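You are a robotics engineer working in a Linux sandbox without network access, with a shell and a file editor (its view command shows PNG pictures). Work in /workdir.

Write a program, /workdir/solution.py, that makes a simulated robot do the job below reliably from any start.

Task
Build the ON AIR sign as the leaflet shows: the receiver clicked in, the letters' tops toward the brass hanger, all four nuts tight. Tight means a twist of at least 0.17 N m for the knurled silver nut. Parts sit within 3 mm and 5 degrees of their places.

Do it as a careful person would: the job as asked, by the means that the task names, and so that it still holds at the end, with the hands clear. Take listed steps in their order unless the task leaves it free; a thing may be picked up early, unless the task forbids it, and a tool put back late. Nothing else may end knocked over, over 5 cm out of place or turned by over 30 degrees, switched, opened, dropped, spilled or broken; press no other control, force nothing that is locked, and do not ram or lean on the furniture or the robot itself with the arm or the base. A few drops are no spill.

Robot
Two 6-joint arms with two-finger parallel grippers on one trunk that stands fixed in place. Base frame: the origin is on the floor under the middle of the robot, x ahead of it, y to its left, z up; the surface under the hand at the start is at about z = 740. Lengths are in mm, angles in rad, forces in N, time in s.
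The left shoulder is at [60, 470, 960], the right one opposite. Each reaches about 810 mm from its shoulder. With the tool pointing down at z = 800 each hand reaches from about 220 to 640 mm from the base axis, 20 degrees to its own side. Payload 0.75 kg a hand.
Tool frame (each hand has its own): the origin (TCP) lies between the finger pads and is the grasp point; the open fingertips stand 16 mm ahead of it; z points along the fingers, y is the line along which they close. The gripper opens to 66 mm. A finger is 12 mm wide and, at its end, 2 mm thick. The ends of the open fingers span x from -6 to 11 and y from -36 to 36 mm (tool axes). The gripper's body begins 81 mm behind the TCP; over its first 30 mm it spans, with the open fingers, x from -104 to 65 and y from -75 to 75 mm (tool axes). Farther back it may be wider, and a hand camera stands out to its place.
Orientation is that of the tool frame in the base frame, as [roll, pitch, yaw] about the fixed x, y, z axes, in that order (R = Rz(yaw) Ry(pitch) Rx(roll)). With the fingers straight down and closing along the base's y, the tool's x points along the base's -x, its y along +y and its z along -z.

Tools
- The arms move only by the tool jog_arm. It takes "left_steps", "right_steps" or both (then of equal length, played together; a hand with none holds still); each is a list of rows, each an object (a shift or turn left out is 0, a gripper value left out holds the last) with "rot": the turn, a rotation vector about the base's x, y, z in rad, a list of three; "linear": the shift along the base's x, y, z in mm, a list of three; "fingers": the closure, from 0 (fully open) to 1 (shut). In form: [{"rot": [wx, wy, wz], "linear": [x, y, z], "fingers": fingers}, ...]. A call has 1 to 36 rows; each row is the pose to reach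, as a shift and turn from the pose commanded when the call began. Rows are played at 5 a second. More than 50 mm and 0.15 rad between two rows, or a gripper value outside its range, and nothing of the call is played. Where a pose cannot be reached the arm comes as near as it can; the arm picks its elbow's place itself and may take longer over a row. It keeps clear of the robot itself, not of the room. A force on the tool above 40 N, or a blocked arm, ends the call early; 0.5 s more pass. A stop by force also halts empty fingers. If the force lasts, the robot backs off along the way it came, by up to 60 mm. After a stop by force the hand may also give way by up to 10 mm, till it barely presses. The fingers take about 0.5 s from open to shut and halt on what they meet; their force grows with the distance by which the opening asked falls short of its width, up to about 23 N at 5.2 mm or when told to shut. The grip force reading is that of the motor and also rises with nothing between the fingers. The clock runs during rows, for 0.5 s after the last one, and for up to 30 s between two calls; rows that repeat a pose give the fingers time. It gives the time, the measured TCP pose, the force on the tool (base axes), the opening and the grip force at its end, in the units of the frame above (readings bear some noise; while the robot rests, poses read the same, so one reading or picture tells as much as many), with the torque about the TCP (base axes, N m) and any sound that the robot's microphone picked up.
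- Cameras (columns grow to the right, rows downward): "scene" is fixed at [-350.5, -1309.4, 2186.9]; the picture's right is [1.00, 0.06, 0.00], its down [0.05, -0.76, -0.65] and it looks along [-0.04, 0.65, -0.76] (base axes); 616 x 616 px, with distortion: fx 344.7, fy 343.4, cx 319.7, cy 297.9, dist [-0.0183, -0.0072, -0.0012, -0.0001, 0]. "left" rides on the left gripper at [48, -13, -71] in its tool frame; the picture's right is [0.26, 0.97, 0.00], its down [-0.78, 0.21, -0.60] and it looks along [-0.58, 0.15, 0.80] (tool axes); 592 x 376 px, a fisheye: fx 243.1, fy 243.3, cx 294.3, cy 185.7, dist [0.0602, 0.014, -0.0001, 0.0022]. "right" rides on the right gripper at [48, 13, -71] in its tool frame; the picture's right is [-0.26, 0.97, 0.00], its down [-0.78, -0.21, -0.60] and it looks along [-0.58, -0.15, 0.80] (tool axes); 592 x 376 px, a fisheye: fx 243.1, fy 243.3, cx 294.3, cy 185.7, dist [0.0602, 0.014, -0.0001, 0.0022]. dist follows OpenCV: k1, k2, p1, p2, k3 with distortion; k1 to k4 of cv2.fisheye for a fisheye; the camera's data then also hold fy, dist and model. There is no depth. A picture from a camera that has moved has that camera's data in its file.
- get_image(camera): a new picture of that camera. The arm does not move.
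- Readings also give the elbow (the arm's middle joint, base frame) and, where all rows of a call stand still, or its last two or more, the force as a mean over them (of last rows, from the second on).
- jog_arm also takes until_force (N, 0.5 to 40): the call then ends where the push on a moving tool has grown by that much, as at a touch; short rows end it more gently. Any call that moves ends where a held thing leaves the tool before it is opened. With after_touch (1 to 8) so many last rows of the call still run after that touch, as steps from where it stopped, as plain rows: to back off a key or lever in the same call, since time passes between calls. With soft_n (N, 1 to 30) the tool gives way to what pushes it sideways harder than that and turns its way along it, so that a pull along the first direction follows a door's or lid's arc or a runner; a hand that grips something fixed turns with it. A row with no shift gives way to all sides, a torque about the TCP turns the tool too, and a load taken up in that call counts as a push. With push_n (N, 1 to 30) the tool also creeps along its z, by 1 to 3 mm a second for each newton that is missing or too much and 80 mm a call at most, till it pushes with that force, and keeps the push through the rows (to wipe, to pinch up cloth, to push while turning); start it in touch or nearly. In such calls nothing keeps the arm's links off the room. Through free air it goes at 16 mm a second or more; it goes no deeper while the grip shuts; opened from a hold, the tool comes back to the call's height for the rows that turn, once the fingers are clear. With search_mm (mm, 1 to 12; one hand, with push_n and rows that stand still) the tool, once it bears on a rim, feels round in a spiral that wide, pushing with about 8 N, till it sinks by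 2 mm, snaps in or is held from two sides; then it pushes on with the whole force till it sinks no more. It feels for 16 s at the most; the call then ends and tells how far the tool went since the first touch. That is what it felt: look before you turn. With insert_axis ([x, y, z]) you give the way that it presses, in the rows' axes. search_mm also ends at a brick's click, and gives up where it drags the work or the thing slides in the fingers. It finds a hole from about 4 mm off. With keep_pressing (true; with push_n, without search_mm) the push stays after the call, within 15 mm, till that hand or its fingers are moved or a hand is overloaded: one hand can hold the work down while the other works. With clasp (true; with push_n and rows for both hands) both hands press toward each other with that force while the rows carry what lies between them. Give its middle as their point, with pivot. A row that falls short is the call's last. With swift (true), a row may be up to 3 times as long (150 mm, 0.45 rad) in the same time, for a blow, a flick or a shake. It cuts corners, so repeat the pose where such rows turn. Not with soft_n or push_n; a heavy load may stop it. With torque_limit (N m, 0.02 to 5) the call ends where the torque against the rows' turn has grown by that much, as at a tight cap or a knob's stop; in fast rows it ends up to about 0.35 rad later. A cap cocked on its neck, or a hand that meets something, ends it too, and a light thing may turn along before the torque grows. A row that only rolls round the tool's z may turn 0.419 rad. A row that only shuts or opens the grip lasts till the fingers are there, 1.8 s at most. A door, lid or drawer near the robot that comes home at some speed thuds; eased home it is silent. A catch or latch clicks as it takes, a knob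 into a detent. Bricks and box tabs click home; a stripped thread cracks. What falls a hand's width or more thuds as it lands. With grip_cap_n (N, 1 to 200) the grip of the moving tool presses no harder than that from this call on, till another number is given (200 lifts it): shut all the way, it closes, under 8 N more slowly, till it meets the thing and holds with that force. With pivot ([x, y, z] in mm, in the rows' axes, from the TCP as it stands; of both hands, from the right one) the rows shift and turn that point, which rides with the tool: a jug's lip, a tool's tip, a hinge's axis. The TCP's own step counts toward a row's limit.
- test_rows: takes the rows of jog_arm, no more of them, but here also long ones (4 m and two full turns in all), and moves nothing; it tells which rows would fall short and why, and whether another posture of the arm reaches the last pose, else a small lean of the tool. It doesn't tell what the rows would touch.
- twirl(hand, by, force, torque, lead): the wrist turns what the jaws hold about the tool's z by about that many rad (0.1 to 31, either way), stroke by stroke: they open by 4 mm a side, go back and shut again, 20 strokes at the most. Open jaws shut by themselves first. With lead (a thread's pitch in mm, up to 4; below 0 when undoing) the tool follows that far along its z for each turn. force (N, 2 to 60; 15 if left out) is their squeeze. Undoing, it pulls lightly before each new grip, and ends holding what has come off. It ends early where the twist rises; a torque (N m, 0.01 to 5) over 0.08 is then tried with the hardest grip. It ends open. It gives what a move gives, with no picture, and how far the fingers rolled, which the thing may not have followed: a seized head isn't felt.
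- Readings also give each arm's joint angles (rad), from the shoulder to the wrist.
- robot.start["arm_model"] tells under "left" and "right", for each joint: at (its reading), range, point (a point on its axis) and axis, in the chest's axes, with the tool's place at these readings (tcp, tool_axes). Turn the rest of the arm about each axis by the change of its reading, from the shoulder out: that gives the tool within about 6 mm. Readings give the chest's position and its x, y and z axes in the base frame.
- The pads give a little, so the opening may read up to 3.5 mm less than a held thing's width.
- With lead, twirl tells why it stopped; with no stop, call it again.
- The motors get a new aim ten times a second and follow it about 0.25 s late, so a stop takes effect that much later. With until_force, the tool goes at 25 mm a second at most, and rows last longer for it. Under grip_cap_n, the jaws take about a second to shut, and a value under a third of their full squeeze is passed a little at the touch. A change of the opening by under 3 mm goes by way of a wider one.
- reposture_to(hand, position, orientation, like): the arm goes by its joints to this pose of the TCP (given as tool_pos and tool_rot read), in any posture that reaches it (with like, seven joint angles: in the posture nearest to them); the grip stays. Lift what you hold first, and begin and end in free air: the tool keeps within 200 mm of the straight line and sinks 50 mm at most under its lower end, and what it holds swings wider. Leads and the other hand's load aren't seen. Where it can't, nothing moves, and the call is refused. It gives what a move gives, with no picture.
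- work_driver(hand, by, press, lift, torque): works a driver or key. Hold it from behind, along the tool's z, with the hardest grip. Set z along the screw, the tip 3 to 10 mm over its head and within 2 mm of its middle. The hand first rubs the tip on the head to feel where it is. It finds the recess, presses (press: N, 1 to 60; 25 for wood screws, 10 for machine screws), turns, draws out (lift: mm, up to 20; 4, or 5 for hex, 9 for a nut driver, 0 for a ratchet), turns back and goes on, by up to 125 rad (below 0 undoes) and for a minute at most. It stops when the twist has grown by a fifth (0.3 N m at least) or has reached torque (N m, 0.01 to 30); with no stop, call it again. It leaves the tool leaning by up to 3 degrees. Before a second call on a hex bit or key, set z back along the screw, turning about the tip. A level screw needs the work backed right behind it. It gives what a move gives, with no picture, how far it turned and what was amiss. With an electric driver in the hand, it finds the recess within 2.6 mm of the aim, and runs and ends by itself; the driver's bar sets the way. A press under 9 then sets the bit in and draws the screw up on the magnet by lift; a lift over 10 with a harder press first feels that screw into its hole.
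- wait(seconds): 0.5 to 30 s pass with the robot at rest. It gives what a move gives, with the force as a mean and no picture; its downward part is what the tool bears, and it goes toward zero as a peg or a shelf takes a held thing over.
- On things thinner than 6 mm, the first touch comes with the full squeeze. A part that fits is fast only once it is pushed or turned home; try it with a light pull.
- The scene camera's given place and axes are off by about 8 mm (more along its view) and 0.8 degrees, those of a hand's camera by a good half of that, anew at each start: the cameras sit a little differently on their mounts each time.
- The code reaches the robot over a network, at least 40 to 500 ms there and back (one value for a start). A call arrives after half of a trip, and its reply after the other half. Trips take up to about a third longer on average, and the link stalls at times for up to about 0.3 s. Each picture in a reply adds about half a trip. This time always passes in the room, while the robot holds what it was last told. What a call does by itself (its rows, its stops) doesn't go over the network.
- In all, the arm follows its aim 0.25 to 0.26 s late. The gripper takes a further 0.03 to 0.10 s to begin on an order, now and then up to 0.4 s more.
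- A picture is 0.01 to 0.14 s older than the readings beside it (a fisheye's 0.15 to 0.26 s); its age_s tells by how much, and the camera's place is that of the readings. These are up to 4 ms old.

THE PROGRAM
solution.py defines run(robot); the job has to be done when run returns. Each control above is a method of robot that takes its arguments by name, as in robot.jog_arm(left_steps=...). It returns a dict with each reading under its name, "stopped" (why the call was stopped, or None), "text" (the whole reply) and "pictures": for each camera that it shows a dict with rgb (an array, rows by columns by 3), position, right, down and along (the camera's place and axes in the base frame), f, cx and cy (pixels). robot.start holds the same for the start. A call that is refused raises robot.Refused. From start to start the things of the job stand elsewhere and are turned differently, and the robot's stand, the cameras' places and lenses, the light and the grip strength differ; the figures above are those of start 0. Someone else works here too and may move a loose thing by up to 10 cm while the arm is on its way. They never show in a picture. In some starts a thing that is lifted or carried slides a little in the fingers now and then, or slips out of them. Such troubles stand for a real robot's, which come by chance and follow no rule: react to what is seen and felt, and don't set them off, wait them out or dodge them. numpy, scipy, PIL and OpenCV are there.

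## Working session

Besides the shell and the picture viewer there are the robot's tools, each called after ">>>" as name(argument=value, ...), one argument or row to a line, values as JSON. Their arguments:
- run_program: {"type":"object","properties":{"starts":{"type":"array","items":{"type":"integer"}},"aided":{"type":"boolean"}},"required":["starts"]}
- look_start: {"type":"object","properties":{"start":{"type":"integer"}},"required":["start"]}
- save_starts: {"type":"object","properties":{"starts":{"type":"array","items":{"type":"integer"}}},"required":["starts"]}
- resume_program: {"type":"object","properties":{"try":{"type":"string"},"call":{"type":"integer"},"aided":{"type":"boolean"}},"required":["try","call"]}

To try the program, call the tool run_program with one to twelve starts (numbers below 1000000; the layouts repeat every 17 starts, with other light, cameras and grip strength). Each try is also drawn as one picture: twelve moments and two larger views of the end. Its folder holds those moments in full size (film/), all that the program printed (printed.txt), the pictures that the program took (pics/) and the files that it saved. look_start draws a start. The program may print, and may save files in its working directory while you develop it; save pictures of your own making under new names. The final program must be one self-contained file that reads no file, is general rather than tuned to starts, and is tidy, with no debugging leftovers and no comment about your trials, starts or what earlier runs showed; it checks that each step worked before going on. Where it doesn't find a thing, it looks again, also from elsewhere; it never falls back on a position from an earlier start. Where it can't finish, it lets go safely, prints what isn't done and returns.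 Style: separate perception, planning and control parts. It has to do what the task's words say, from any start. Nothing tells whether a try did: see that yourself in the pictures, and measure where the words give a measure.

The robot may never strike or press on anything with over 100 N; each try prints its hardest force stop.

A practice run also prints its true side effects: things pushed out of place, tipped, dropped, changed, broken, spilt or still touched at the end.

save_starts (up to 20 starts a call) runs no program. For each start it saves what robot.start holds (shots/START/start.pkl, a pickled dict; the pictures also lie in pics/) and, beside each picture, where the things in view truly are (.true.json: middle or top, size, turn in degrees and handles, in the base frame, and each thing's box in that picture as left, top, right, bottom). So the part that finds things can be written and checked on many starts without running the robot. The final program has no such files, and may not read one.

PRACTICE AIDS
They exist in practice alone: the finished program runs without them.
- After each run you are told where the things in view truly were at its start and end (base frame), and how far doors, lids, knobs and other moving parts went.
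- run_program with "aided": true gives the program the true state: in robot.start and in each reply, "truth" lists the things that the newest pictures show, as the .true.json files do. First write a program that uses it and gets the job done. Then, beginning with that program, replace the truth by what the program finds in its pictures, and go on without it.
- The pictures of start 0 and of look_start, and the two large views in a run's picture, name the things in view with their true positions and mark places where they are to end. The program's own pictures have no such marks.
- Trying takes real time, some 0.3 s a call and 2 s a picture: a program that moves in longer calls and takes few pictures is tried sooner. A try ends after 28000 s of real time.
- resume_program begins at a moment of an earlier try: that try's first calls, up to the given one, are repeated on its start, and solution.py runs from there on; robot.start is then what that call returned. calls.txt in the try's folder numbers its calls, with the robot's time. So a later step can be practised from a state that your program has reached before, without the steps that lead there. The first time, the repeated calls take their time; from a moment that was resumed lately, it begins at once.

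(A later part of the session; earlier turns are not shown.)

>>> run_program(
  starts=[714,715,716,719,720,722,723,724,726,727,729,730],
)

```text
start 714: the program ran to its end; ended at 1598 s after 880 calls; force stops 0; side effects: none; picture: runs/027_start714/film.png
truly, at the start (base frame, mm): studded back board middle [473.0, -115.0, 774.0], turned -91.0 degrees; gold frame middle [495.0, 190.0, 757.0], turned -90.0 degrees; lettered clear plate middle [492.0, -441.0, 759.0], turned 72.0 degrees; long silver spacer middle [314.0, 126.0, 752.0], turned -136.0 degrees; short black spacer middle [292.0, 72.0, 747.0], turned -123.0 degrees; long silver spacer middle [347.0, -156.0, 752.0], turned 145.0 degrees; short black spacer middle [349.0, -264.0, 747.0], turned -14.0 degrees; long silver spacer middle [240.0, 162.0, 752.0], turned -100.0 degrees; short black spacer middle [444.0, 48.0, 747.0], turned -152.0 degrees; long silver spacer middle [354.0, -330.0, 752.0], turned -100.0 degrees; short black spacer middle [272.0, -436.0, 747.0], turned -129.0 degrees; white receiver middle [325.0, -97.0, 748.0], turned -106.0 degrees; knurled silver nut middle [318.0, 170.0, 747.0], turned -9.0 degrees; knurled silver nut middle [279.0, -328.0, 747.0], turned 93.0 degrees; knurled silver nut middle [606.0, 32.0, 747.0], turned 114.0 degrees; knurled silver nut middle [250.0, -200.0, 747.0], turned 160.0 degrees
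truly, at the end (base frame, mm): studded back board middle [324.0, -48.0, 774.0], turned -91.0 degrees; gold frame middle [311.0, -47.0, 781.0], turned -91.0 degrees; lettered clear plate middle [312.0, -49.0, 806.0], turned -91.0 degrees; short black spacer middle [254.0, 37.0, 791.0], turned 114.0 degrees; long silver spacer middle [251.0, -131.0, 766.0], turned -79.0 degrees; short black spacer middle [370.0, -134.0, 791.0], turned -64.0 degrees; short black spacer middle [372.0, 34.0, 791.0], turned -40.0 degrees; long silver spacer middle [370.0, -133.0, 766.0], turned -108.0 degrees; short black spacer middle [252.0, -131.0, 791.0], turned 34.0 degrees; white receiver middle [294.0, -48.0, 763.0], turned -91.0 degrees; knurled silver nut middle [255.0, 37.0, 809.0], turned -109.0 degrees; knurled silver nut middle [252.0, -131.0, 809.0], turned 172.0 degrees; knurled silver nut middle [373.0, 35.0, 809.0], turned -102.0 degrees; knurled silver nut middle [370.0, -133.0, 809.0], turned 56.0 degrees; shipping label middle [458.0, 555.0, 815.0], turned -90.0 degrees; label feeder middle [496.0, 555.0, 777.0], turned -90.0 degrees
truly, parts that move: teal mailer right inner wall turns from 90 (shut) to 0 (open) degrees: 0 at the start, 0 to 0 on the way, 0 at the end; teal mailer right wall top turns from 90 (shut) to 0 (open) degrees: 0 at the start, 0 to 0 on the way, 0 at the end; teal mailer right outer wall turns from 90 (shut) to 0 (open) degrees: -0 at the start, -0 to -0 on the way, -0 at the end
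Setback: the short black spacer was no longer in its place
Setback: something lay where the receiver was to be put down
The sign is built.

start 715: the program ran to its end; ended at 1831 s after 859 calls; force stops 0; side effects: none; picture: runs/027_start715/film.png
truly, at the start (base frame, mm): studded back board middle [509.0, -26.0, 774.0], turned 130.0 degrees; gold frame middle [545.0, 240.0, 757.0], turned -90.0 degrees; lettered clear plate middle [467.0, -406.0, 759.0], turned -83.0 degrees; long silver spacer middle [351.0, 180.0, 752.0], turned 28.0 degrees; short black spacer middle [424.0, 248.0, 747.0], turned 111.0 degrees; long silver spacer middle [302.0, 28.0, 752.0], turned -117.0 degrees; short black spacer middle [377.0, -421.0, 747.0], turned 41.0 degrees; long silver spacer middle [389.0, -189.0, 752.0], turned 173.0 degrees; short black spacer middle [343.0, 56.0, 747.0], turned -171.0 degrees; long silver spacer middle [306.0, 97.0, 752.0], turned 141.0 degrees; short black spacer middle [321.0, -291.0, 747.0], turned 132.0 degrees; white receiver middle [333.0, -50.0, 748.0], turned -103.0 degrees; knurled silver nut middle [363.0, 238.0, 747.0], turned 11.0 degrees; knurled silver nut middle [408.0, -370.0, 747.0], turned -166.0 degrees; knurled silver nut middle [298.0, 189.0, 747.0], turned 53.0 degrees; knurled silver nut middle [343.0, -227.0, 747.0], turned 6.0 degrees
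truly, at the end (base frame, mm): studded back board middle [340.0, -24.0, 774.0], turned 99.0 degrees; gold frame middle [353.0, -23.0, 781.0], turned -81.0 degrees; lettered clear plate middle [353.0, -21.0, 806.0], turned 99.0 degrees; short black spacer middle [398.0, 70.0, 791.0], turned 172.0 degrees; long silver spacer middle [307.0, -114.0, 766.0], turned 27.0 degrees; short black spacer middle [424.0, -95.0, 791.0], turned 49.0 degrees; short black spacer middle [281.0, 51.0, 791.0], turned 123.0 degrees; short black spacer middle [308.0, -114.0, 791.0], turned -67.0 degrees; white receiver middle [370.0, -19.0, 763.0], turned -81.0 degrees; knurled silver nut middle [397.0, 70.0, 809.0], turned 69.0 degrees; knurled silver nut middle [280.0, 52.0, 809.0], turned -39.0 degrees; knurled silver nut middle [307.0, -114.0, 809.0], turned 88.0 degrees; shipping label middle [508.0, 605.0, 815.0], turned -90.0 degrees; label feeder middle [546.0, 605.0, 777.0], turned -90.0 degrees; teal mailer right inner wall middle [415.0, 756.0, 741.0], turned to 0.0 degrees (shut 90.0, open 0.0)
truly, parts that move: teal mailer right inner wall turns from 90 (shut) to 0 (open) degrees: 0 at the start, 0 to 0 on the way, 0 at the end; teal mailer right wall top turns from 90 (shut) to 0 (open) degrees: 0 at the start, 0 to 0 on the way, 0 at the end
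The sign is built.

start 716: the program ran to its end; ended at 1628 s after 906 calls; force stops 0; side effects: none; picture: runs/027_start716/film.png
truly, at the start (base frame, mm): studded back board middle [437.0, -80.0, 774.0], turned -90.0 degrees; gold frame middle [495.0, 190.0, 757.0], turned -90.0 degrees; lettered clear plate middle [552.0, -422.0, 761.0], turned -79.0 degrees; long silver spacer middle [371.0, 177.0, 752.0], turned 90.0 degrees; short black spacer middle [319.0, 44.0, 747.0], turned 80.0 degrees; long silver spacer middle [291.0, -361.0, 752.0], turned -55.0 degrees; short black spacer middle [263.0, -205.0, 747.0], turned 146.0 degrees; long silver spacer middle [358.0, 137.0, 752.0], turned -130.0 degrees; short black spacer middle [278.0, -63.0, 747.0], turned -19.0 degrees; long silver spacer middle [560.0, -166.0, 752.0], turned -126.0 degrees; short black spacer middle [275.0, -424.0, 747.0], turned 93.0 degrees; white receiver middle [354.0, -300.0, 748.0], turned 41.0 degrees; knurled silver nut middle [286.0, 209.0, 747.0], turned -170.0 degrees; knurled silver nut middle [488.0, -247.0, 747.0], turned 88.0 degrees; knurled silver nut middle [369.0, 84.0, 747.0], turned 22.0 degrees; knurled silver nut middle [308.0, -129.0, 747.0], turned -50.0 degrees
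truly, at the end (base frame, mm): studded back board middle [326.0, -45.0, 774.0], turned -91.0 degrees; gold frame middle [314.0, -45.0, 781.0], turned -91.0 degrees; lettered clear plate middle [314.0, -44.0, 806.0], turned -90.0 degrees; short black spacer middle [256.0, 40.0, 791.0], turned -55.0 degrees; long silver spacer middle [255.0, -128.0, 766.0], turned 96.0 degrees; short black spacer middle [372.0, -128.0, 791.0], turned 86.0 degrees; short black spacer middle [374.0, 40.0, 791.0], turned -19.0 degrees; long silver spacer middle [372.0, -129.0, 766.0], turned 113.0 degrees; short black spacer middle [254.0, -127.0, 791.0], turned -103.0 degrees; white receiver middle [296.0, -44.0, 763.0], turned 89.0 degrees; knurled silver nut middle [256.0, 40.0, 809.0], turned 89.0 degrees; knurled silver nut middle [372.0, -129.0, 809.0], turned 30.0 degrees; knurled silver nut middle [374.0, 39.0, 809.0], turned 130.0 degrees; knurled silver nut middle [254.0, -128.0, 809.0], turned -32.0 degrees; shipping label middle [458.0, 555.0, 815.0], turned -90.0 degrees; label feeder middle [496.0, 555.0, 777.0], turned -90.0 degrees
truly, parts that move: teal mailer right inner wall turns from 90 (shut) to 0 (open) degrees: 0 at the start, 0 to 0 on the way, 0 at the end; teal mailer right wall top turns from 90 (shut) to 0 (open) degrees: 0 at the start, 0 to 0 on the way, 0 at the end
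The sign is built.

start 719: the program ran to its end; ended at 1661 s after 917 calls; force stops 3, the hardest at 50 N; side effects: none; picture: runs/027_start719/film.png
truly, at the start (base frame, mm): studded back board middle [475.0, 46.0, 774.0], turned -98.0 degrees; gold frame middle [545.0, 340.0, 757.0], turned -90.0 degrees; lettered clear plate middle [525.0, -291.0, 759.0], turned -171.0 degrees; long silver spacer middle [604.0, 203.0, 752.0], turned -5.0 degrees; short black spacer middle [439.0, 223.0, 747.0], turned 152.0 degrees; long silver spacer middle [373.0, -359.0, 752.0], turned -99.0 degrees; short black spacer middle [398.0, -239.0, 747.0], turned -121.0 degrees; long silver spacer middle [333.0, 25.0, 752.0], turned -166.0 degrees; short black spacer middle [414.0, 280.0, 747.0], turned 75.0 degrees; long silver spacer middle [313.0, -216.0, 752.0], turned 166.0 degrees; short black spacer middle [294.0, 75.0, 747.0], turned 1.0 degrees; white receiver middle [315.0, -86.0, 748.0], turned 119.0 degrees; knurled silver nut middle [396.0, 374.0, 747.0], turned 139.0 degrees; knurled silver nut middle [371.0, -139.0, 747.0], turned -172.0 degrees; knurled silver nut middle [305.0, 376.0, 747.0], turned -123.0 degrees; knurled silver nut middle [377.0, -312.0, 747.0], turned -85.0 degrees
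truly, at the end (base frame, mm): studded back board middle [337.0, 285.0, 774.0], turned -44.0 degrees; gold frame middle [330.0, 277.0, 781.0], turned -44.0 degrees; lettered clear plate middle [330.0, 277.0, 806.0], turned -44.0 degrees; long silver spacer middle [310.0, 378.0, 766.0], turned 100.0 degrees; long silver spacer middle [430.0, 261.0, 766.0], turned -82.0 degrees; short black spacer middle [349.0, 176.0, 791.0], turned 107.0 degrees; short black spacer middle [227.0, 292.0, 791.0], turned -26.0 degrees; long silver spacer middle [348.0, 177.0, 766.0], turned -13.0 degrees; short black spacer middle [430.0, 261.0, 791.0], turned -119.0 degrees; white receiver middle [316.0, 264.0, 763.0], turned 136.0 degrees; knurled silver nut middle [227.0, 292.0, 809.0], turned 73.0 degrees; knurled silver nut middle [371.0, -139.0, 747.0], turned -172.0 degrees; knurled silver nut middle [309.0, 377.0, 814.0], turned -135.0 degrees; knurled silver nut middle [349.0, 176.0, 809.0], turned 57.0 degrees; shipping label middle [508.0, 705.0, 815.0], turned -90.0 degrees; label feeder middle [546.0, 705.0, 777.0], turned -90.0 degrees
Setback: the long silver spacer was no longer in its place
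Setback: the left arm stopped in row 5 (left hand): the force on the tool passed its limit at 40 N
Setback: the left arm stopped in row 16 (left hand): the force on the tool passed its limit at 50 N
Setback: the left arm stopped in row 3 (left hand): the force on the tool passed its limit at 48 N
Setback: the back board was no longer in its place
Setback: the back board was no longer in its place
Setback: the back board was no longer in its place
Setback: the back board was no longer in its place
Setback: the back board was no longer in its place
Setback: the back board was no longer in its place
Setback: the back board was no longer in its place
Setback: the back board was no longer in its place
Setback: the back board was no longer in its place
Setback: the back board was no longer in its place
Setback: the back board was no longer in its place
Not done: knurled nut, knurled nut

start 720: the program ran to its end; ended at 3249 s after 1930 calls; force stops 0; side effects: none; picture: runs/027_start720/film.png
truly, at the start (base frame, mm): studded back board middle [418.0, -42.0, 774.0], turned -83.0 degrees; gold frame middle [495.0, 240.0, 757.0], turned -90.0 degrees; lettered clear plate middle [432.0, -396.0, 759.0], turned 87.0 degrees; long silver spacer middle [555.0, -24.0, 752.0], turned 22.0 degrees; short black spacer middle [254.0, 118.0, 747.0], turned 169.0 degrees; short black spacer middle [487.0, -193.0, 747.0], turned 16.0 degrees; long silver spacer middle [292.0, -40.0, 752.0], turned -114.0 degrees; short black spacer middle [334.0, 216.0, 747.0], turned 94.0 degrees; long silver spacer middle [294.0, -451.0, 752.0], turned 52.0 degrees; short black spacer middle [341.0, -201.0, 747.0], turned -171.0 degrees; white receiver middle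 [274.0, 24.0, 748.0], turned -11.0 degrees; knurled silver nut middle [320.0, 372.0, 747.0], turned 48.0 degrees; knurled silver nut middle [250.0, -102.0, 747.0], turned 139.0 degrees; knurled silver nut middle [299.0, 275.0, 747.0], turned 126.0 degrees; knurled silver nut middle [248.0, -337.0, 747.0], turned -118.0 degrees
truly, at the end (base frame, mm): studded back board middle [373.0, -35.0, 774.0], turned -84.0 degrees; gold frame middle [361.0, -36.0, 781.0], turned -84.0 degrees; lettered clear plate middle [360.0, -37.0, 806.0], turned -84.0 degrees; short black spacer middle [412.0, 53.0, 791.0], turned -138.0 degrees; short black spacer middle [427.0, -114.0, 791.0], turned 21.0 degrees; short black spacer middle [293.0, 42.0, 791.0], turned -33.0 degrees; long silver spacer middle [311.0, -125.0, 766.0], turned -123.0 degrees; short black spacer middle [311.0, -126.0, 791.0], turned -29.0 degrees; white receiver middle [343.0, -38.0, 763.0], turned 97.0 degrees; knurled silver nut middle [293.0, 42.0, 809.0], turned -75.0 degrees; knurled silver nut middle [428.0, -113.0, 809.0], turned 131.0 degrees; knurled silver nut middle [411.0, 54.0, 809.0], turned -161.0 degrees; knurled silver nut middle [311.0, -125.0, 809.0], turned -34.0 degrees; shipping label middle [458.0, 605.0, 815.0], turned -90.0 degrees; label feeder middle [496.0, 605.0, 777.0], turned -90.0 degrees; teal mailer right inner wall middle [365.0, 756.0, 741.0], turned to 0.0 degrees (shut 90.0, open 0.0)
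truly, parts that move: teal mailer right inner wall turns from 90 (shut) to 0 (open) degrees: 0 at the start, 0 to 0 on the way, 0 at the end; teal mailer right wall top turns from 90 (shut) to 0 (open) degrees: 0 at the start, 0 to 0 on the way, 0 at the end
Setback: the long silver spacer was no longer in its place
Setback: the receiver would not go into its place
Setback: the receiver would not go into its place
Setback: the receiver would not go into its place
Setback: the receiver would not go into its place
Setback: the receiver would not go into its place
Setback: the receiver would not go into its place
Setback: the receiver would not go into its place
The sign is built.

start 722: the program ran to its end; ended at 2074 s after 994 calls; force stops 0; side effects: none; picture: runs/027_start722/film.png
truly, at the start (base frame, mm): studded back board middle [535.0, -73.0, 774.0], turned -167.0 degrees; gold frame middle [545.0, 240.0, 757.0], turned -90.0 degrees; lettered clear plate middle [447.0, -309.0, 762.0], turned -98.0 degrees; long silver spacer middle [409.0, 279.0, 752.0], turned -150.0 degrees; short black spacer middle [381.0, -113.0, 747.0], turned -92.0 degrees; long silver spacer middle [341.0, -121.0, 752.0], turned -39.0 degrees; short black spacer middle [386.0, -29.0, 747.0], turned 46.0 degrees; long silver spacer middle [435.0, 118.0, 752.0], turned 148.0 degrees; short black spacer middle [555.0, 70.0, 747.0], turned -178.0 degrees; long silver spacer middle [325.0, -360.0, 752.0], turned 9.0 degrees; short black spacer middle [408.0, -393.0, 747.0], turned 7.0 degrees; white receiver middle [626.0, 75.0, 748.0], turned -61.0 degrees; knurled silver nut middle [411.0, 376.0, 747.0], turned 85.0 degrees; knurled silver nut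 middle [296.0, -144.0, 747.0], turned -156.0 degrees; knurled silver nut middle [358.0, 174.0, 747.0], turned 164.0 degrees; knurled silver nut middle [320.0, -9.0, 747.0], turned 105.0 degrees
truly, at the end (base frame, mm): studded back board middle [347.0, 4.0, 774.0], turned -93.0 degrees; gold frame middle [336.0, 6.0, 781.0], turned -93.0 degrees; lettered clear plate middle [335.0, 5.0, 806.0], turned -93.0 degrees; short black spacer middle [389.0, -81.0, 791.0], turned -124.0 degrees; long silver spacer middle [390.0, -81.0, 766.0], turned -72.0 degrees; short black spacer middle [272.0, -76.0, 791.0], turned 178.0 degrees; short black spacer middle [280.0, 92.0, 791.0], turned 38.0 degrees; long silver spacer middle [272.0, -75.0, 766.0], turned 155.0 degrees; short black spacer middle [398.0, 86.0, 791.0], turned 55.0 degrees; white receiver middle [317.0, 6.0, 763.0], turned -92.0 degrees; knurled silver nut middle [280.0, 92.0, 809.0], turned -28.0 degrees; knurled silver nut middle [390.0, -82.0, 809.0], turned -180.0 degrees; knurled silver nut middle [398.0, 86.0, 809.0], turned 155.0 degrees; knurled silver nut middle [272.0, -76.0, 809.0], turned 149.0 degrees; shipping label middle [508.0, 605.0, 815.0], turned -90.0 degrees; label feeder middle [546.0, 605.0, 777.0], turned -90.0 degrees
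truly, parts that move: teal mailer right inner wall turns from 90 (shut) to 0 (open) degrees: 0 at the start, 0 to 0 on the way, 0 at the end; teal mailer right wall top turns from 90 (shut) to 0 (open) degrees: 0 at the start, 0 to 0 on the way, 0 at the end; teal mailer right outer wall turns from 90 (shut) to 0 (open) degrees: -0 at the start, -0 to -0 on the way, -0 at the end
The sign is built.

start 723: the program ran to its end; ended at 1769 s after 958 calls; force stops 0; side effects: none; picture: runs/027_start723/film.png
truly, at the start (base frame, mm): studded back board middle [467.0, 19.0, 774.0], turned -178.0 degrees; gold frame middle [545.0, 240.0, 757.0], turned -90.0 degrees; lettered clear plate middle [513.0, -366.0, 762.0], turned -138.0 degrees; long silver spacer middle [335.0, 174.0, 752.0], turned 68.0 degrees; short black spacer middle [625.0, -25.0, 747.0], turned 16.0 degrees; long silver spacer middle [522.0, -138.0, 752.0], turned 116.0 degrees; short black spacer middle [323.0, -157.0, 747.0], turned -12.0 degrees; long silver spacer middle [627.0, 56.0, 752.0], turned 33.0 degrees; short black spacer middle [331.0, -45.0, 747.0], turned -83.0 degrees; long silver spacer middle [364.0, -186.0, 752.0], turned 173.0 degrees; short black spacer middle [462.0, -414.0, 747.0], turned 26.0 degrees; white receiver middle [420.0, 171.0, 748.0], turned -96.0 degrees; knurled silver nut middle [312.0, 46.0, 747.0], turned 95.0 degrees; knurled silver nut middle [576.0, -133.0, 747.0], turned -61.0 degrees; knurled silver nut middle [393.0, 288.0, 747.0], turned 18.0 degrees; knurled silver nut middle [412.0, -183.0, 747.0], turned -37.0 degrees
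truly, at the end (base frame, mm): studded back board middle [365.0, -10.0, 774.0], turned -85.0 degrees; gold frame middle [353.0, -11.0, 781.0], turned -85.0 degrees; lettered clear plate middle [353.0, -12.0, 806.0], turned -85.0 degrees; short black spacer middle [418.0, -91.0, 791.0], turned 108.0 degrees; short black spacer middle [301.0, -100.0, 791.0], turned 102.0 degrees; short black spacer middle [287.0, 67.0, 791.0], turned -173.0 degrees; long silver spacer middle [301.0, -100.0, 766.0], turned -32.0 degrees; short black spacer middle [406.0, 76.0, 791.0], turned -167.0 degrees; white receiver middle [335.0, -13.0, 763.0], turned -85.0 degrees; knurled silver nut middle [405.0, 77.0, 809.0], turned 122.0 degrees; knurled silver nut middle [419.0, -90.0, 809.0], turned -57.0 degrees; knurled silver nut middle [288.0, 68.0, 809.0], turned -84.0 degrees; knurled silver nut middle [301.0, -100.0, 809.0], turned 97.0 degrees; shipping label middle [508.0, 605.0, 815.0], turned -90.0 degrees; label feeder middle [546.0, 605.0, 777.0], turned -90.0 degrees; teal mailer right inner wall middle [415.0, 756.0, 741.0], turned to 0.0 degrees (shut 90.0, open 0.0)
truly, parts that move: teal mailer right inner wall turns from 90 (shut) to 0 (open) degrees: 0 at the start, 0 to 0 on the way, 0 at the end; teal mailer right wall top turns from 90 (shut) to 0 (open) degrees: 0 at the start, 0 to 0 on the way, 0 at the end
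Setback: the short black spacer was no longer in its place
The sign is built.

start 724: the program ran to its end; ended at 2025 s after 939 calls; force stops 0; side effects: none; picture: runs/027_start724/film.png
truly, at the start (base frame, mm): studded back board middle [433.0, 74.0, 774.0], turned -84.0 degrees; gold frame middle [495.0, 340.0, 757.0], turned -90.0 degrees; lettered clear plate middle [412.0, -294.0, 760.0], turned -179.0 degrees; long silver spacer middle [261.0, 402.0, 752.0], turned -18.0 degrees; short black spacer middle [568.0, 123.0, 747.0], turned -167.0 degrees; long silver spacer middle [291.0, -127.0, 752.0], turned 4.0 degrees; short black spacer middle [516.0, -73.0, 747.0], turned 56.0 degrees; long silver spacer middle [236.0, 248.0, 752.0], turned 109.0 degrees; short black spacer middle [388.0, 279.0, 747.0], turned -43.0 degrees; long silver spacer middle [561.0, 9.0, 752.0], turned 155.0 degrees; short black spacer middle [361.0, -280.0, 747.0], turned -69.0 degrees; white receiver middle [281.0, -41.0, 748.0], turned -26.0 degrees; knurled silver nut middle [331.0, 214.0, 747.0], turned 91.0 degrees; knurled silver nut middle [595.0, -54.0, 747.0], turned -137.0 degrees; knurled silver nut middle [295.0, 156.0, 747.0], turned 147.0 degrees; knurled silver nut middle [355.0, -181.0, 747.0], turned 176.0 degrees
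truly, at the end (base frame, mm): studded back board middle [328.0, 7.0, 774.0], turned -86.0 degrees; gold frame middle [316.0, 6.0, 781.0], turned -85.0 degrees; lettered clear plate middle [316.0, 6.0, 806.0], turned -85.0 degrees; short black spacer middle [382.0, -73.0, 791.0], turned 44.0 degrees; long silver spacer middle [264.0, -83.0, 766.0], turned 97.0 degrees; short black spacer middle [264.0, -83.0, 791.0], turned -167.0 degrees; short black spacer middle [251.0, 84.0, 791.0], turned 142.0 degrees; long silver spacer middle [382.0, -73.0, 766.0], turned -128.0 degrees; short black spacer middle [368.0, 93.0, 791.0], turned -170.0 degrees; white receiver middle [298.0, 4.0, 763.0], turned 94.0 degrees; knurled silver nut middle [250.0, 85.0, 809.0], turned -7.0 degrees; knurled silver nut middle [381.0, -73.0, 809.0], turned -6.0 degrees; knurled silver nut middle [368.0, 94.0, 809.0], turned -130.0 degrees; shipping label middle [458.0, 705.0, 815.0], turned -90.0 degrees; label feeder middle [496.0, 705.0, 777.0], turned -90.0 degrees
The sign is built.

start 726: the program ran to its end; ended at 1969 s after 878 calls; force stops 0; side effects: none; picture: runs/027_start726/film.png
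truly, at the start (base frame, mm): studded back board middle [495.0, 26.0, 774.0], turned -179.0 degrees; gold frame middle [545.0, 290.0, 757.0], turned -90.0 degrees; lettered clear plate middle [528.0, -372.0, 757.0], turned -165.0 degrees; long silver spacer middle [446.0, -150.0, 752.0], turned 55.0 degrees; short black spacer middle [294.0, 216.0, 747.0], turned -4.0 degrees; long silver spacer middle [548.0, -123.0, 752.0], turned 121.0 degrees; short black spacer middle [330.0, -55.0, 747.0], turned 15.0 degrees; long silver spacer middle [641.0, 110.0, 752.0], turned 23.0 degrees; short black spacer middle [429.0, 348.0, 747.0], turned -112.0 degrees; long silver spacer middle [363.0, 59.0, 752.0], turned -104.0 degrees; short black spacer middle [363.0, -215.0, 747.0], turned 97.0 degrees; white receiver middle [344.0, 2.0, 748.0], turned -101.0 degrees; knurled silver nut middle [386.0, 180.0, 747.0], turned 108.0 degrees; knurled silver nut middle [610.0, -256.0, 747.0], turned 169.0 degrees; knurled silver nut middle [379.0, 332.0, 747.0], turned 6.0 degrees; knurled silver nut middle [328.0, -133.0, 747.0], turned -122.0 degrees
truly, at the end (base frame, mm): studded back board middle [364.0, 11.0, 774.0], turned -90.0 degrees; gold frame middle [353.0, 10.0, 781.0], turned -90.0 degrees; lettered clear plate middle [353.0, 10.0, 806.0], turned -90.0 degrees; long silver spacer middle [293.0, -72.0, 766.0], turned -172.0 degrees; short black spacer middle [412.0, 94.0, 791.0], turned 38.0 degrees; long silver spacer middle [411.0, -73.0, 766.0], turned 74.0 degrees; short black spacer middle [293.0, -72.0, 791.0], turned 148.0 degrees; short black spacer middle [294.0, 95.0, 791.0], turned 78.0 degrees; white receiver middle [334.0, 11.0, 763.0], turned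 -90.0 degrees; knurled silver nut middle [412.0, 95.0, 809.0], turned 87.0 degrees; knurled silver nut middle [411.0, -73.0, 809.0], turned -166.0 degrees; knurled silver nut middle [294.0, 95.0, 809.0], turned -123.0 degrees; knurled silver nut middle [293.0, -73.0, 809.0], turned -41.0 degrees; shipping label middle [508.0, 655.0, 815.0], turned -90.0 degrees; label feeder middle [546.0, 655.0, 777.0], turned -90.0 degrees
truly, parts that move: teal mailer right inner wall turns from 90 (shut) to 0 (open) degrees: 0 at the start, 0 to 0 on the way, 0 at the end
The sign is built.

start 727: the program ran to its end; ended at 1748 s after 952 calls; force stops 1, the hardest at 40 N; side effects: none; picture: runs/027_start727/film.png
truly, at the start (base frame, mm): studded back board middle [428.0, -35.0, 774.0], turned -89.0 degrees; gold frame middle [495.0, 240.0, 757.0], turned -90.0 degrees; lettered clear plate middle [540.0, -390.0, 759.0], turned 172.0 degrees; long silver spacer middle [546.0, 35.0, 752.0], turned -107.0 degrees; short black spacer middle [266.0, -101.0, 747.0], turned -162.0 degrees; long silver spacer middle [285.0, -223.0, 752.0], turned -104.0 degrees; short black spacer middle [457.0, -169.0, 747.0], turned 14.0 degrees; long silver spacer middle [237.0, 224.0, 752.0], turned -74.0 degrees; short black spacer middle [260.0, 335.0, 747.0], turned -79.0 degrees; long silver spacer middle [359.0, -236.0, 752.0], turned 51.0 degrees; short black spacer middle [548.0, -88.0, 747.0], turned -148.0 degrees; white receiver middle [328.0, 156.0, 748.0], turned 33.0 degrees; knurled silver nut middle [358.0, 256.0, 747.0], turned 15.0 degrees; knurled silver nut middle [298.0, -282.0, 747.0], turned 137.0 degrees; knurled silver nut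 middle [352.0, 321.0, 747.0], turned 105.0 degrees; knurled silver nut middle [303.0, -4.0, 747.0], turned -89.0 degrees
truly, at the end (base frame, mm): studded back board middle [330.0, 0.0, 774.0], turned -89.0 degrees; gold frame middle [319.0, -1.0, 781.0], turned -89.0 degrees; lettered clear plate middle [319.0, 1.0, 806.0], turned -89.0 degrees; short black spacer middle [258.0, 83.0, 791.0], turned 3.0 degrees; long silver spacer middle [260.0, -85.0, 766.0], turned 32.0 degrees; short black spacer middle [260.0, -84.0, 791.0], turned 163.0 degrees; short black spacer middle [376.0, 84.0, 791.0], turned -90.0 degrees; long silver spacer middle [378.0, -83.0, 766.0], turned 6.0 degrees; short black spacer middle [378.0, -83.0, 791.0], turned 169.0 degrees; white receiver middle [300.0, -1.0, 763.0], turned -90.0 degrees; knurled silver nut middle [376.0, 84.0, 809.0], turned -40.0 degrees; knurled silver nut middle [260.0, -85.0, 809.0], turned -180.0 degrees; knurled silver nut middle [258.0, 83.0, 809.0], turned -12.0 degrees; knurled silver nut middle [378.0, -84.0, 809.0], turned -83.0 degrees; shipping label middle [458.0, 605.0, 815.0], turned -90.0 degrees; label feeder middle [496.0, 605.0, 777.0], turned -90.0 degrees
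truly, parts that move: teal mailer right inner wall turns from 90 (shut) to 0 (open) degrees: 0 at the start, 0 to 0 on the way, 0 at the end; teal mailer right wall top turns from 90 (shut) to 0 (open) degrees: 0 at the start, 0 to 0 on the way, 0 at the end
Setback: the left arm stopped in row 5 (left hand): the force on the tool passed its limit at 40 N
Setback: no knurled nut was on the stud
The sign is built.

start 729: the program ran to its end; ended at 1643 s after 926 calls; force stops 0; side effects: none; picture: runs/027_start729/film.png
truly, at the start (base frame, mm): studded back board middle [549.0, -79.0, 774.0], turned -2.0 degrees; gold frame middle [545.0, 190.0, 757.0], turned -90.0 degrees; lettered clear plate middle [321.0, -483.0, 761.0], turned 5.0 degrees; long silver spacer middle [384.0, -13.0, 752.0], turned 42.0 degrees; short black spacer middle [400.0, 228.0, 747.0], turned -33.0 degrees; long silver spacer middle [394.0, -285.0, 752.0], turned -140.0 degrees; short black spacer middle [437.0, -339.0, 747.0], turned 10.0 degrees; long silver spacer middle [318.0, 229.0, 752.0], turned 2.0 degrees; short black spacer middle [328.0, 31.0, 747.0], turned 91.0 degrees; long silver spacer middle [411.0, 144.0, 752.0], turned 18.0 degrees; short black spacer middle [636.0, -371.0, 747.0], turned 110.0 degrees; white receiver middle [366.0, -98.0, 748.0], turned 49.0 degrees; knurled silver nut middle [580.0, 46.0, 747.0], turned 113.0 degrees; knurled silver nut middle [400.0, -176.0, 747.0], turned -24.0 degrees; knurled silver nut middle [429.0, 79.0, 747.0], turned 115.0 degrees; knurled silver nut middle [336.0, -471.0, 747.0], turned 164.0 degrees
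truly, at the end (base frame, mm): studded back board middle [371.0, -19.0, 774.0], turned -96.0 degrees; gold frame middle [360.0, -19.0, 781.0], turned -96.0 degrees; lettered clear plate middle [359.0, -18.0, 806.0], turned -96.0 degrees; short black spacer middle [426.0, 59.0, 791.0], turned -20.0 degrees; long silver spacer middle [293.0, -96.0, 766.0], turned 5.0 degrees; short black spacer middle [293.0, -96.0, 791.0], turned 155.0 degrees; short black spacer middle [309.0, 70.0, 791.0], turned -39.0 degrees; white receiver middle [341.0, -16.0, 763.0], turned 84.0 degrees; knurled silver nut middle [426.0, 60.0, 809.0], turned 122.0 degrees; knurled silver nut middle [292.0, -96.0, 809.0], turned 13.0 degrees; knurled silver nut middle [308.0, 71.0, 809.0], turned 28.0 degrees; knurled silver nut middle [410.0, -108.0, 809.0], turned -167.0 degrees; label feeder middle [546.0, 555.0, 777.0], turned -90.0 degrees; teal mailer right inner wall middle [415.0, 706.0, 741.0], turned to 0.0 degrees (shut 90.0, open 0.0); teal mailer right outer wall middle [415.0, 775.0, 741.0], turned to -0.0 degrees (shut 90.0, open 0.0)
truly, parts that move: teal mailer right inner wall turns from 90 (shut) to 0 (open) degrees: 0 at the start, 0 to 0 on the way, 0 at the end; teal mailer right outer wall turns from 90 (shut) to 0 (open) degrees: -0 at the start, -0 to -0 on the way, -0 at the end; teal mailer right front ear turns from 90 (shut) to 0 (open) degrees: -0 at the start, -0 to -0 on the way, -0 at the end; teal mailer right wall top turns from 90 (shut) to 0 (open) degrees: 0 at the start, 0 to 0 on the way, 0 at the end
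Setback: the short black spacer was no longer in its place
The sign is built.

start 730: the program ran to its end; ended at 1779 s after 965 calls; force stops 0; side effects: none; picture: runs/027_start730/film.png
truly, at the start (base frame, mm): studded back board middle [482.0, 72.0, 774.0], turned 89.0 degrees; gold frame middle [545.0, 290.0, 757.0], turned -90.0 degrees; lettered clear plate middle [453.0, -338.0, 759.0], turned 86.0 degrees; long silver spacer middle [374.0, 232.0, 752.0], turned 131.0 degrees; short black spacer middle [609.0, 149.0, 747.0], turned 39.0 degrees; long silver spacer middle [462.0, -70.0, 752.0], turned 163.0 degrees; short black spacer middle [679.0, -188.0, 747.0], turned 179.0 degrees; long silver spacer middle [346.0, -16.0, 752.0], turned 5.0 degrees; short black spacer middle [415.0, 228.0, 747.0], turned 9.0 degrees; long silver spacer middle [335.0, 40.0, 752.0], turned 54.0 degrees; short black spacer middle [332.0, -77.0, 747.0], turned -120.0 degrees; white receiver middle [331.0, 97.0, 748.0], turned -90.0 degrees; knurled silver nut middle [324.0, 234.0, 747.0], turned -44.0 degrees; knurled silver nut middle [295.0, -18.0, 747.0], turned -161.0 degrees; knurled silver nut middle [423.0, 363.0, 747.0], turned 135.0 degrees; knurled silver nut middle [326.0, -145.0, 747.0], turned 87.0 degrees
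truly, at the end (base frame, mm): studded back board middle [342.0, 9.0, 774.0], turned 88.0 degrees; gold frame middle [354.0, 9.0, 781.0], turned -92.0 degrees; lettered clear plate middle [354.0, 9.0, 806.0], turned 88.0 degrees; short black spacer middle [415.0, 90.0, 791.0], turned -19.0 degrees; long silver spacer middle [293.0, -74.0, 766.0], turned 141.0 degrees; short black spacer middle [297.0, 94.0, 791.0], turned -145.0 degrees; short black spacer middle [292.0, -74.0, 791.0], turned 21.0 degrees; white receiver middle [372.0, 8.0, 763.0], turned -92.0 degrees; knurled silver nut middle [298.0, 94.0, 809.0], turned -129.0 degrees; knurled silver nut middle [293.0, -74.0, 809.0], turned -115.0 degrees; knurled silver nut middle [416.0, 91.0, 809.0], turned 169.0 degrees; label feeder middle [546.0, 655.0, 777.0], turned -90.0 degrees
truly, parts that move: teal mailer right inner wall turns from 90 (shut) to 0 (open) degrees: 0 at the start, 0 to 0 on the way, 0 at the end
The sign is built.
```

```bash
cd /workdir; cmp solution.py old/final_027.py && echo same; wc -l solution.py; ls runs | grep 027; ls runs/027_start719; cat runs/027_start719/printed.txt | tail -40
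```

```text
same
2545 solution.py
027_start714
027_start715
027_start716
027_start719
027_start720
027_start722
027_start723
027_start724
027_start726
027_start727
027_start729
027_start730
calls.txt
film
film.png
pics
printed.txt
solution.py
Setback: the long silver spacer was no longer in its place
Setback: the left arm stopped in row 5 (left hand): the force on the tool passed its limit at 40 N
Setback: the left arm stopped in row 16 (left hand): the force on the tool passed its limit at 50 N
Setback: the left arm stopped in row 3 (left hand): the force on the tool passed its limit at 48 N
Setback: the back board was no longer in its place
Setback: the back board was no longer in its place
Setback: the back board was no longer in its place
Setback: the back board was no longer in its place
Setback: the back board was no longer in its place
Setback: the back board was no longer in its place
Setback: the back board was no longer in its place
Setback: the back board was no longer in its place
Setback: the back board was no longer in its place
Setback: the back board was no longer in its place
Setback: the back board was no longer in its place
Not done: knurled nut, knurled nut
```

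View /workdir/runs/027_start719/film.png

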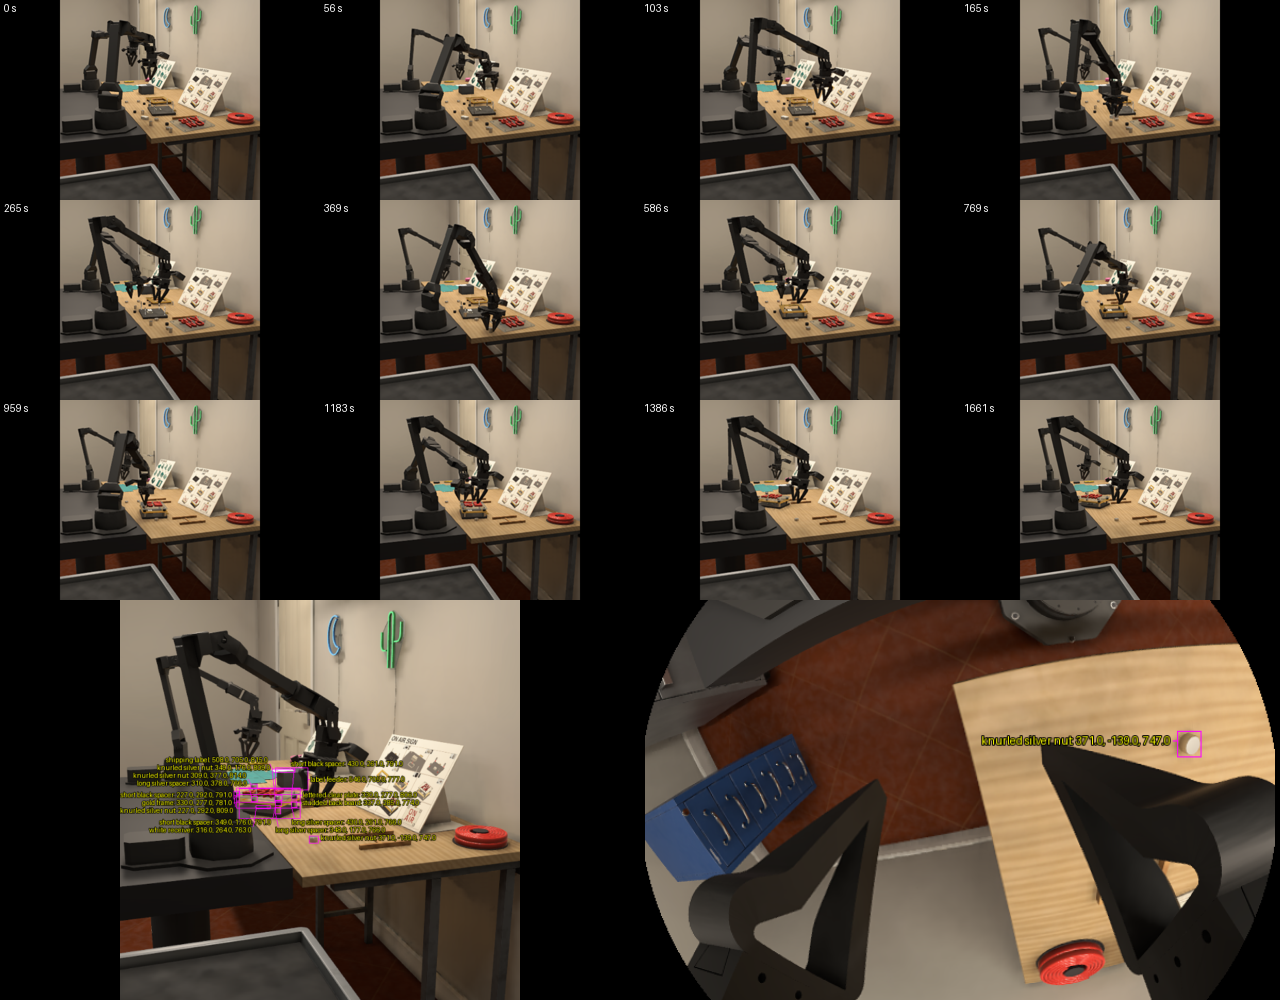

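```bash
cd /workdir; wc -l runs/027_start719/calls.txt; awk '{print substr($0,1,230)}' runs/027_start719/calls.txt | grep -n -i -E "stop|limit" | head; echo ----; awk '{print substr($0,1,200)}' runs/027_start719/calls.txt | sed -n '1,5p'; cat mont.py; ls runs/027_start719/pics | tail -80 | tr '\n' ' '
```

```text
917 runs/027_start719/calls.txt
----
1 3.8 s jog_arm
2 7.2 s jog_arm
3 8.6 s jog_arm
4 8.7 s get_image
5 11.6 s jog_arm
import sys,glob,re,cv2,numpy as np
d,a,b=sys.argv[1],int(sys.argv[2]),int(sys.argv[3]); out=sys.argv[4]; cols=int(sys.argv[5]) if len(sys.argv)>5 else 5
fs=sorted([(int(re.search(r'/(\d+)_',f[len(d):]).group(1)),f) for f in glob.glob(d+'/pics/*.png')])
fs=[(n,f) for n,f in fs if a<=n<=b and 'scene' not in f]
ims=[]
for n,f in fs:
    im=cv2.imread(f)[60:330,140:460]
    cv2.putText(im,f"{n}{f.split('_')[-1][0]}",(4,18),0,0.6,(0,255,255),2); ims.append(im)
while len(ims)%cols: ims.append(np.zeros_like(ims[0]))
cv2.imwrite(out,np.vstack([np.hstack(ims[i:i+cols]) for i in range(0,len(ims),cols)]))
print(len(fs))
898_left.json 898_left.png 900_left.json 900_left.png 902_left.json 902_left.png 904_left.json 904_left.png 906_left.json 906_left.png 908_left.json 908_left.png 910_left.json 910_left.png 912_left.json 912_left.png 914_left.json 914_left.png 916_left.json 916_left.png 918_left.json 918_left.png 920_left.json 920_left.png 922_left.json 922_left.png 924_left.json 924_left.png 926_left.json 926_left.png 928_left.json 928_left.png 931_left.json 931_left.png 933_left.json 933_left.png 935_left.json 935_left.png 937_left.json 937_left.png 939_left.json 939_left.png 941_left.json 941_left.png 943_left.json 943_left.png 945_left.json 945_left.png 947_left.json 947_left.png 949_left.json 949_left.png 951_left.json 951_left.png 953_left.json 953_left.png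 955_left.json 955_left.png 957_left.json 957_left.png 959_left.json 959_left.png 961_left.json 961_left.png 963_left.json 963_left.png 966_left.json 966_left.png 968_left.json 968_left.png 970_left.json 970_left.png 972_left.json 972_left.png 974_left.json 974_left.png 976_left.json 976_left.png 978_left.json 978_left.png 
```

```bash
cd /workdir; for s in 714 715 716 720 722 723 724 726 727 729 730; do echo "== $s"; cat runs/027_start$s/printed.txt | sort | uniq -c; ls runs/027_start$s/pics | grep png | tail -3 | tr '\n' ' '; echo; done; ls runs/027_start714/film
```

```text
== 714
      1 Setback: something lay where the receiver was to be put down
      1 Setback: the short black spacer was no longer in its place
      1 The sign is built.
898_left.png 902_left.png 938_left.png 
== 715
      1 The sign is built.
833_right.png 835_right.png 920_right.png 
== 716
      1 The sign is built.
931_left.png 935_left.png 965_left.png 
== 720
      1 Setback: the long silver spacer was no longer in its place
      7 Setback: the receiver would not go into its place
      1 The sign is built.
993_left.png 995_left.png 997_left.png 
== 722
      1 The sign is built.
995_left.png 997_left.png 999_left.png 
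== 723
      1 Setback: the short black spacer was no longer in its place
      1 The sign is built.
977_right.png 979_right.png 983_right.png 
== 724
      1 The sign is built.
959_right.png 961_right.png 965_right.png 
== 726
      1 The sign is built.
901_right.png 905_right.png 941_right.png 
== 727
      1 Setback: no knurled nut was on the stud
      1 Setback: the left arm stopped in row 5 (left hand): the force on the tool passed its limit at 40 N
      1 The sign is built.
973_left.png 975_left.png 977_left.png 
== 729
      1 Setback: the short black spacer was no longer in its place
      1 The sign is built.
949_right.png 953_right.png 987_right.png 
== 730
      1 The sign is built.
948_right.png 950_right.png 954_right.png 
00_0s.png
01_43s.png
02_107s.png
03_160s.png
04_259s.png
05_360s.png
06_557s.png
07_763s.png
08_957s.png
09_1120s.png
10_1387s.png
11_1598s.png
```

```bash
cd /workdir; awk '$2>1170 && $2<1400' runs/027_start719/calls.txt | awk '{printf "%s:%s:%s  ", $1,$2,$4}' | fold -w 220; echo; ls runs/027_start719/pics | grep png | awk -F_ '$1>=760 && $1<=880' | tr '\n' ' '; echo; cat runs/027_start719/pics/898_left.json
```

```text
683:1171.1:jog_arm  684:1173.1:jog_arm  685:1175.7:jog_arm  686:1177.1:jog_arm  687:1179.5:jog_arm  688:1181.7:jog_arm  689:1183.0:jog_arm  690:1185.1:jog_arm  691:1187.3:jog_arm  692:1188.5:jog_arm  693:1190.5:jog_arm  
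694:1192.7:jog_arm  695:1194.1:jog_arm  696:1196.1:jog_arm  697:1198.3:jog_arm  698:1199.7:jog_arm  699:1201.7:jog_arm  700:1203.8:jog_arm  701:1205.2:jog_arm  702:1207.2:jog_arm  703:1209.4:jog_arm  704:1210.8:jog_arm  
705:1212.8:jog_arm  706:1215.0:jog_arm  707:1216.3:jog_arm  708:1218.4:jog_arm  709:1220.6:jog_arm  710:1222.0:jog_arm  711:1224.0:jog_arm  712:1226.2:jog_arm  713:1227.4:jog_arm  714:1229.5:jog_arm  715:1235.5:jog_arm  
716:1236.9:jog_arm  717:1238.8:jog_arm  718:1244.8:jog_arm  719:1247.9:jog_arm  720:1249.3:jog_arm  721:1250.7:jog_arm  722:1252.2:jog_arm  723:1253.6:jog_arm  724:1253.7:get_image  725:1258.5:jog_arm  726:1258.5:get_ima
ge  727:1261.1:jog_arm  728:1261.2:get_image  729:1263.8:jog_arm  730:1263.9:get_image  731:1265.6:jog_arm  732:1267.2:jog_arm  733:1267.3:get_image  734:1268.9:jog_arm  735:1270.3:jog_arm  736:1272.9:jog_arm  737:1273.0
:get_image  738:1277.6:jog_arm  739:1277.6:get_image  740:1279.4:jog_arm  741:1279.5:get_image  742:1281.2:jog_arm  743:1282.8:jog_arm  744:1284.4:jog_arm  745:1284.5:get_image  746:1286.1:jog_arm  747:1287.7:jog_arm  74
8:1289.4:jog_arm  749:1289.5:get_image  750:1291.2:jog_arm  751:1292.8:jog_arm  752:1294.3:jog_arm  753:1294.4:get_image  754:1296.1:jog_arm  755:1297.7:jog_arm  756:1299.3:jog_arm  757:1299.4:get_image  758:1301.0:jog_a
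rm  759:1303.5:jog_arm  760:1307.3:jog_arm  761:1309.9:jog_arm  762:1311.0:jog_arm  763:1312.4:jog_arm  764:1314.6:jog_arm  765:1316.8:jog_arm  766:1319.0:jog_arm  767:1321.2:jog_arm  768:1323.4:jog_arm  769:1325.6:jog_a
rm  770:1327.0:jog_arm  771:1328.3:jog_arm  772:1330.7:jog_arm  773:1332.1:jog_arm  774:1333.3:jog_arm  775:1337.5:jog_arm  776:1337.6:get_image  777:1341.3:jog_arm  778:1341.4:get_image  779:1346.2:jog_arm  780:1346.3:g
et_image  781:1350.7:jog_arm  782:1350.8:get_image  783:1355.9:jog_arm  784:1358.7:jog_arm  785:1358.7:get_image  786:1361.6:jog_arm  787:1361.7:get_image  788:1365.3:jog_arm  789:1365.4:get_image  790:1368.8:jog_arm  79
1:1368.9:get_image  792:1371.5:jog_arm  793:1371.6:get_image  794:1374.5:jog_arm  795:1374.6:get_image  796:1378.6:jog_arm  797:1378.7:get_image  798:1383.2:jog_arm  799:1383.2:get_image  800:1385.9:jog_arm  801:1386.0:g
et_image  802:1387.4:jog_arm  803:1387.5:get_image  804:1390.4:jog_arm  805:1390.5:get_image  806:1393.3:jog_arm  807:1393.4:get_image  808:1397.0:jog_arm  809:1397.1:get_image  
782_left.png 784_left.png 786_left.png 788_left.png 791_left.png 795_left.png 797_left.png 799_left.png 803_left.png 807_left.png 811_left.png 815_left.png 835_right.png 837_right.png 839_right.png 841_left.png 844_left.png 846_left.png 848_left.png 850_left.png 852_left.png 854_left.png 856_left.png 858_left.png 861_left.png 863_right.png 865_right.png 867_right.png 869_right.png 871_right.png 873_right.png 875_right.png 877_right.png 879_right.png 
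{"position": [159.2, 205.2, 985.1], "right": [-0.1534, 0.9862, -0.0621], "down": [0.7889, 0.1601, 0.5933], "along": [0.595, 0.042, -0.8026], "f": 243.1, "cx": 294.3, "cy": 185.7, "fy": 243.3, "dist": [0.0602, 0.014, -0.0001, 0.0022], "model": "fisheye", "age_s": 0.177}
```

```bash
cd /workdir; python - <<'E'
import cv2,numpy as np
ims=[]
for s in [714,715,716,720,722,723,724,726,727,729,730]:
    im=cv2.imread(f'runs/027_start{s}/film.png')
    a=im[600:1000,640:1280]
    a=cv2.resize(a,(560,350))
    cv2.putText(a,str(s),(4,22),0,0.8,(0,255,255),2)
    ims.append(a)
ims.append(np.zeros_like(ims[0]))
cv2.imwrite('ends027.png',np.vstack([np.hstack(ims[i:i+3]) for i in range(0,12,3)]))
E
```

```text
(no output)
```

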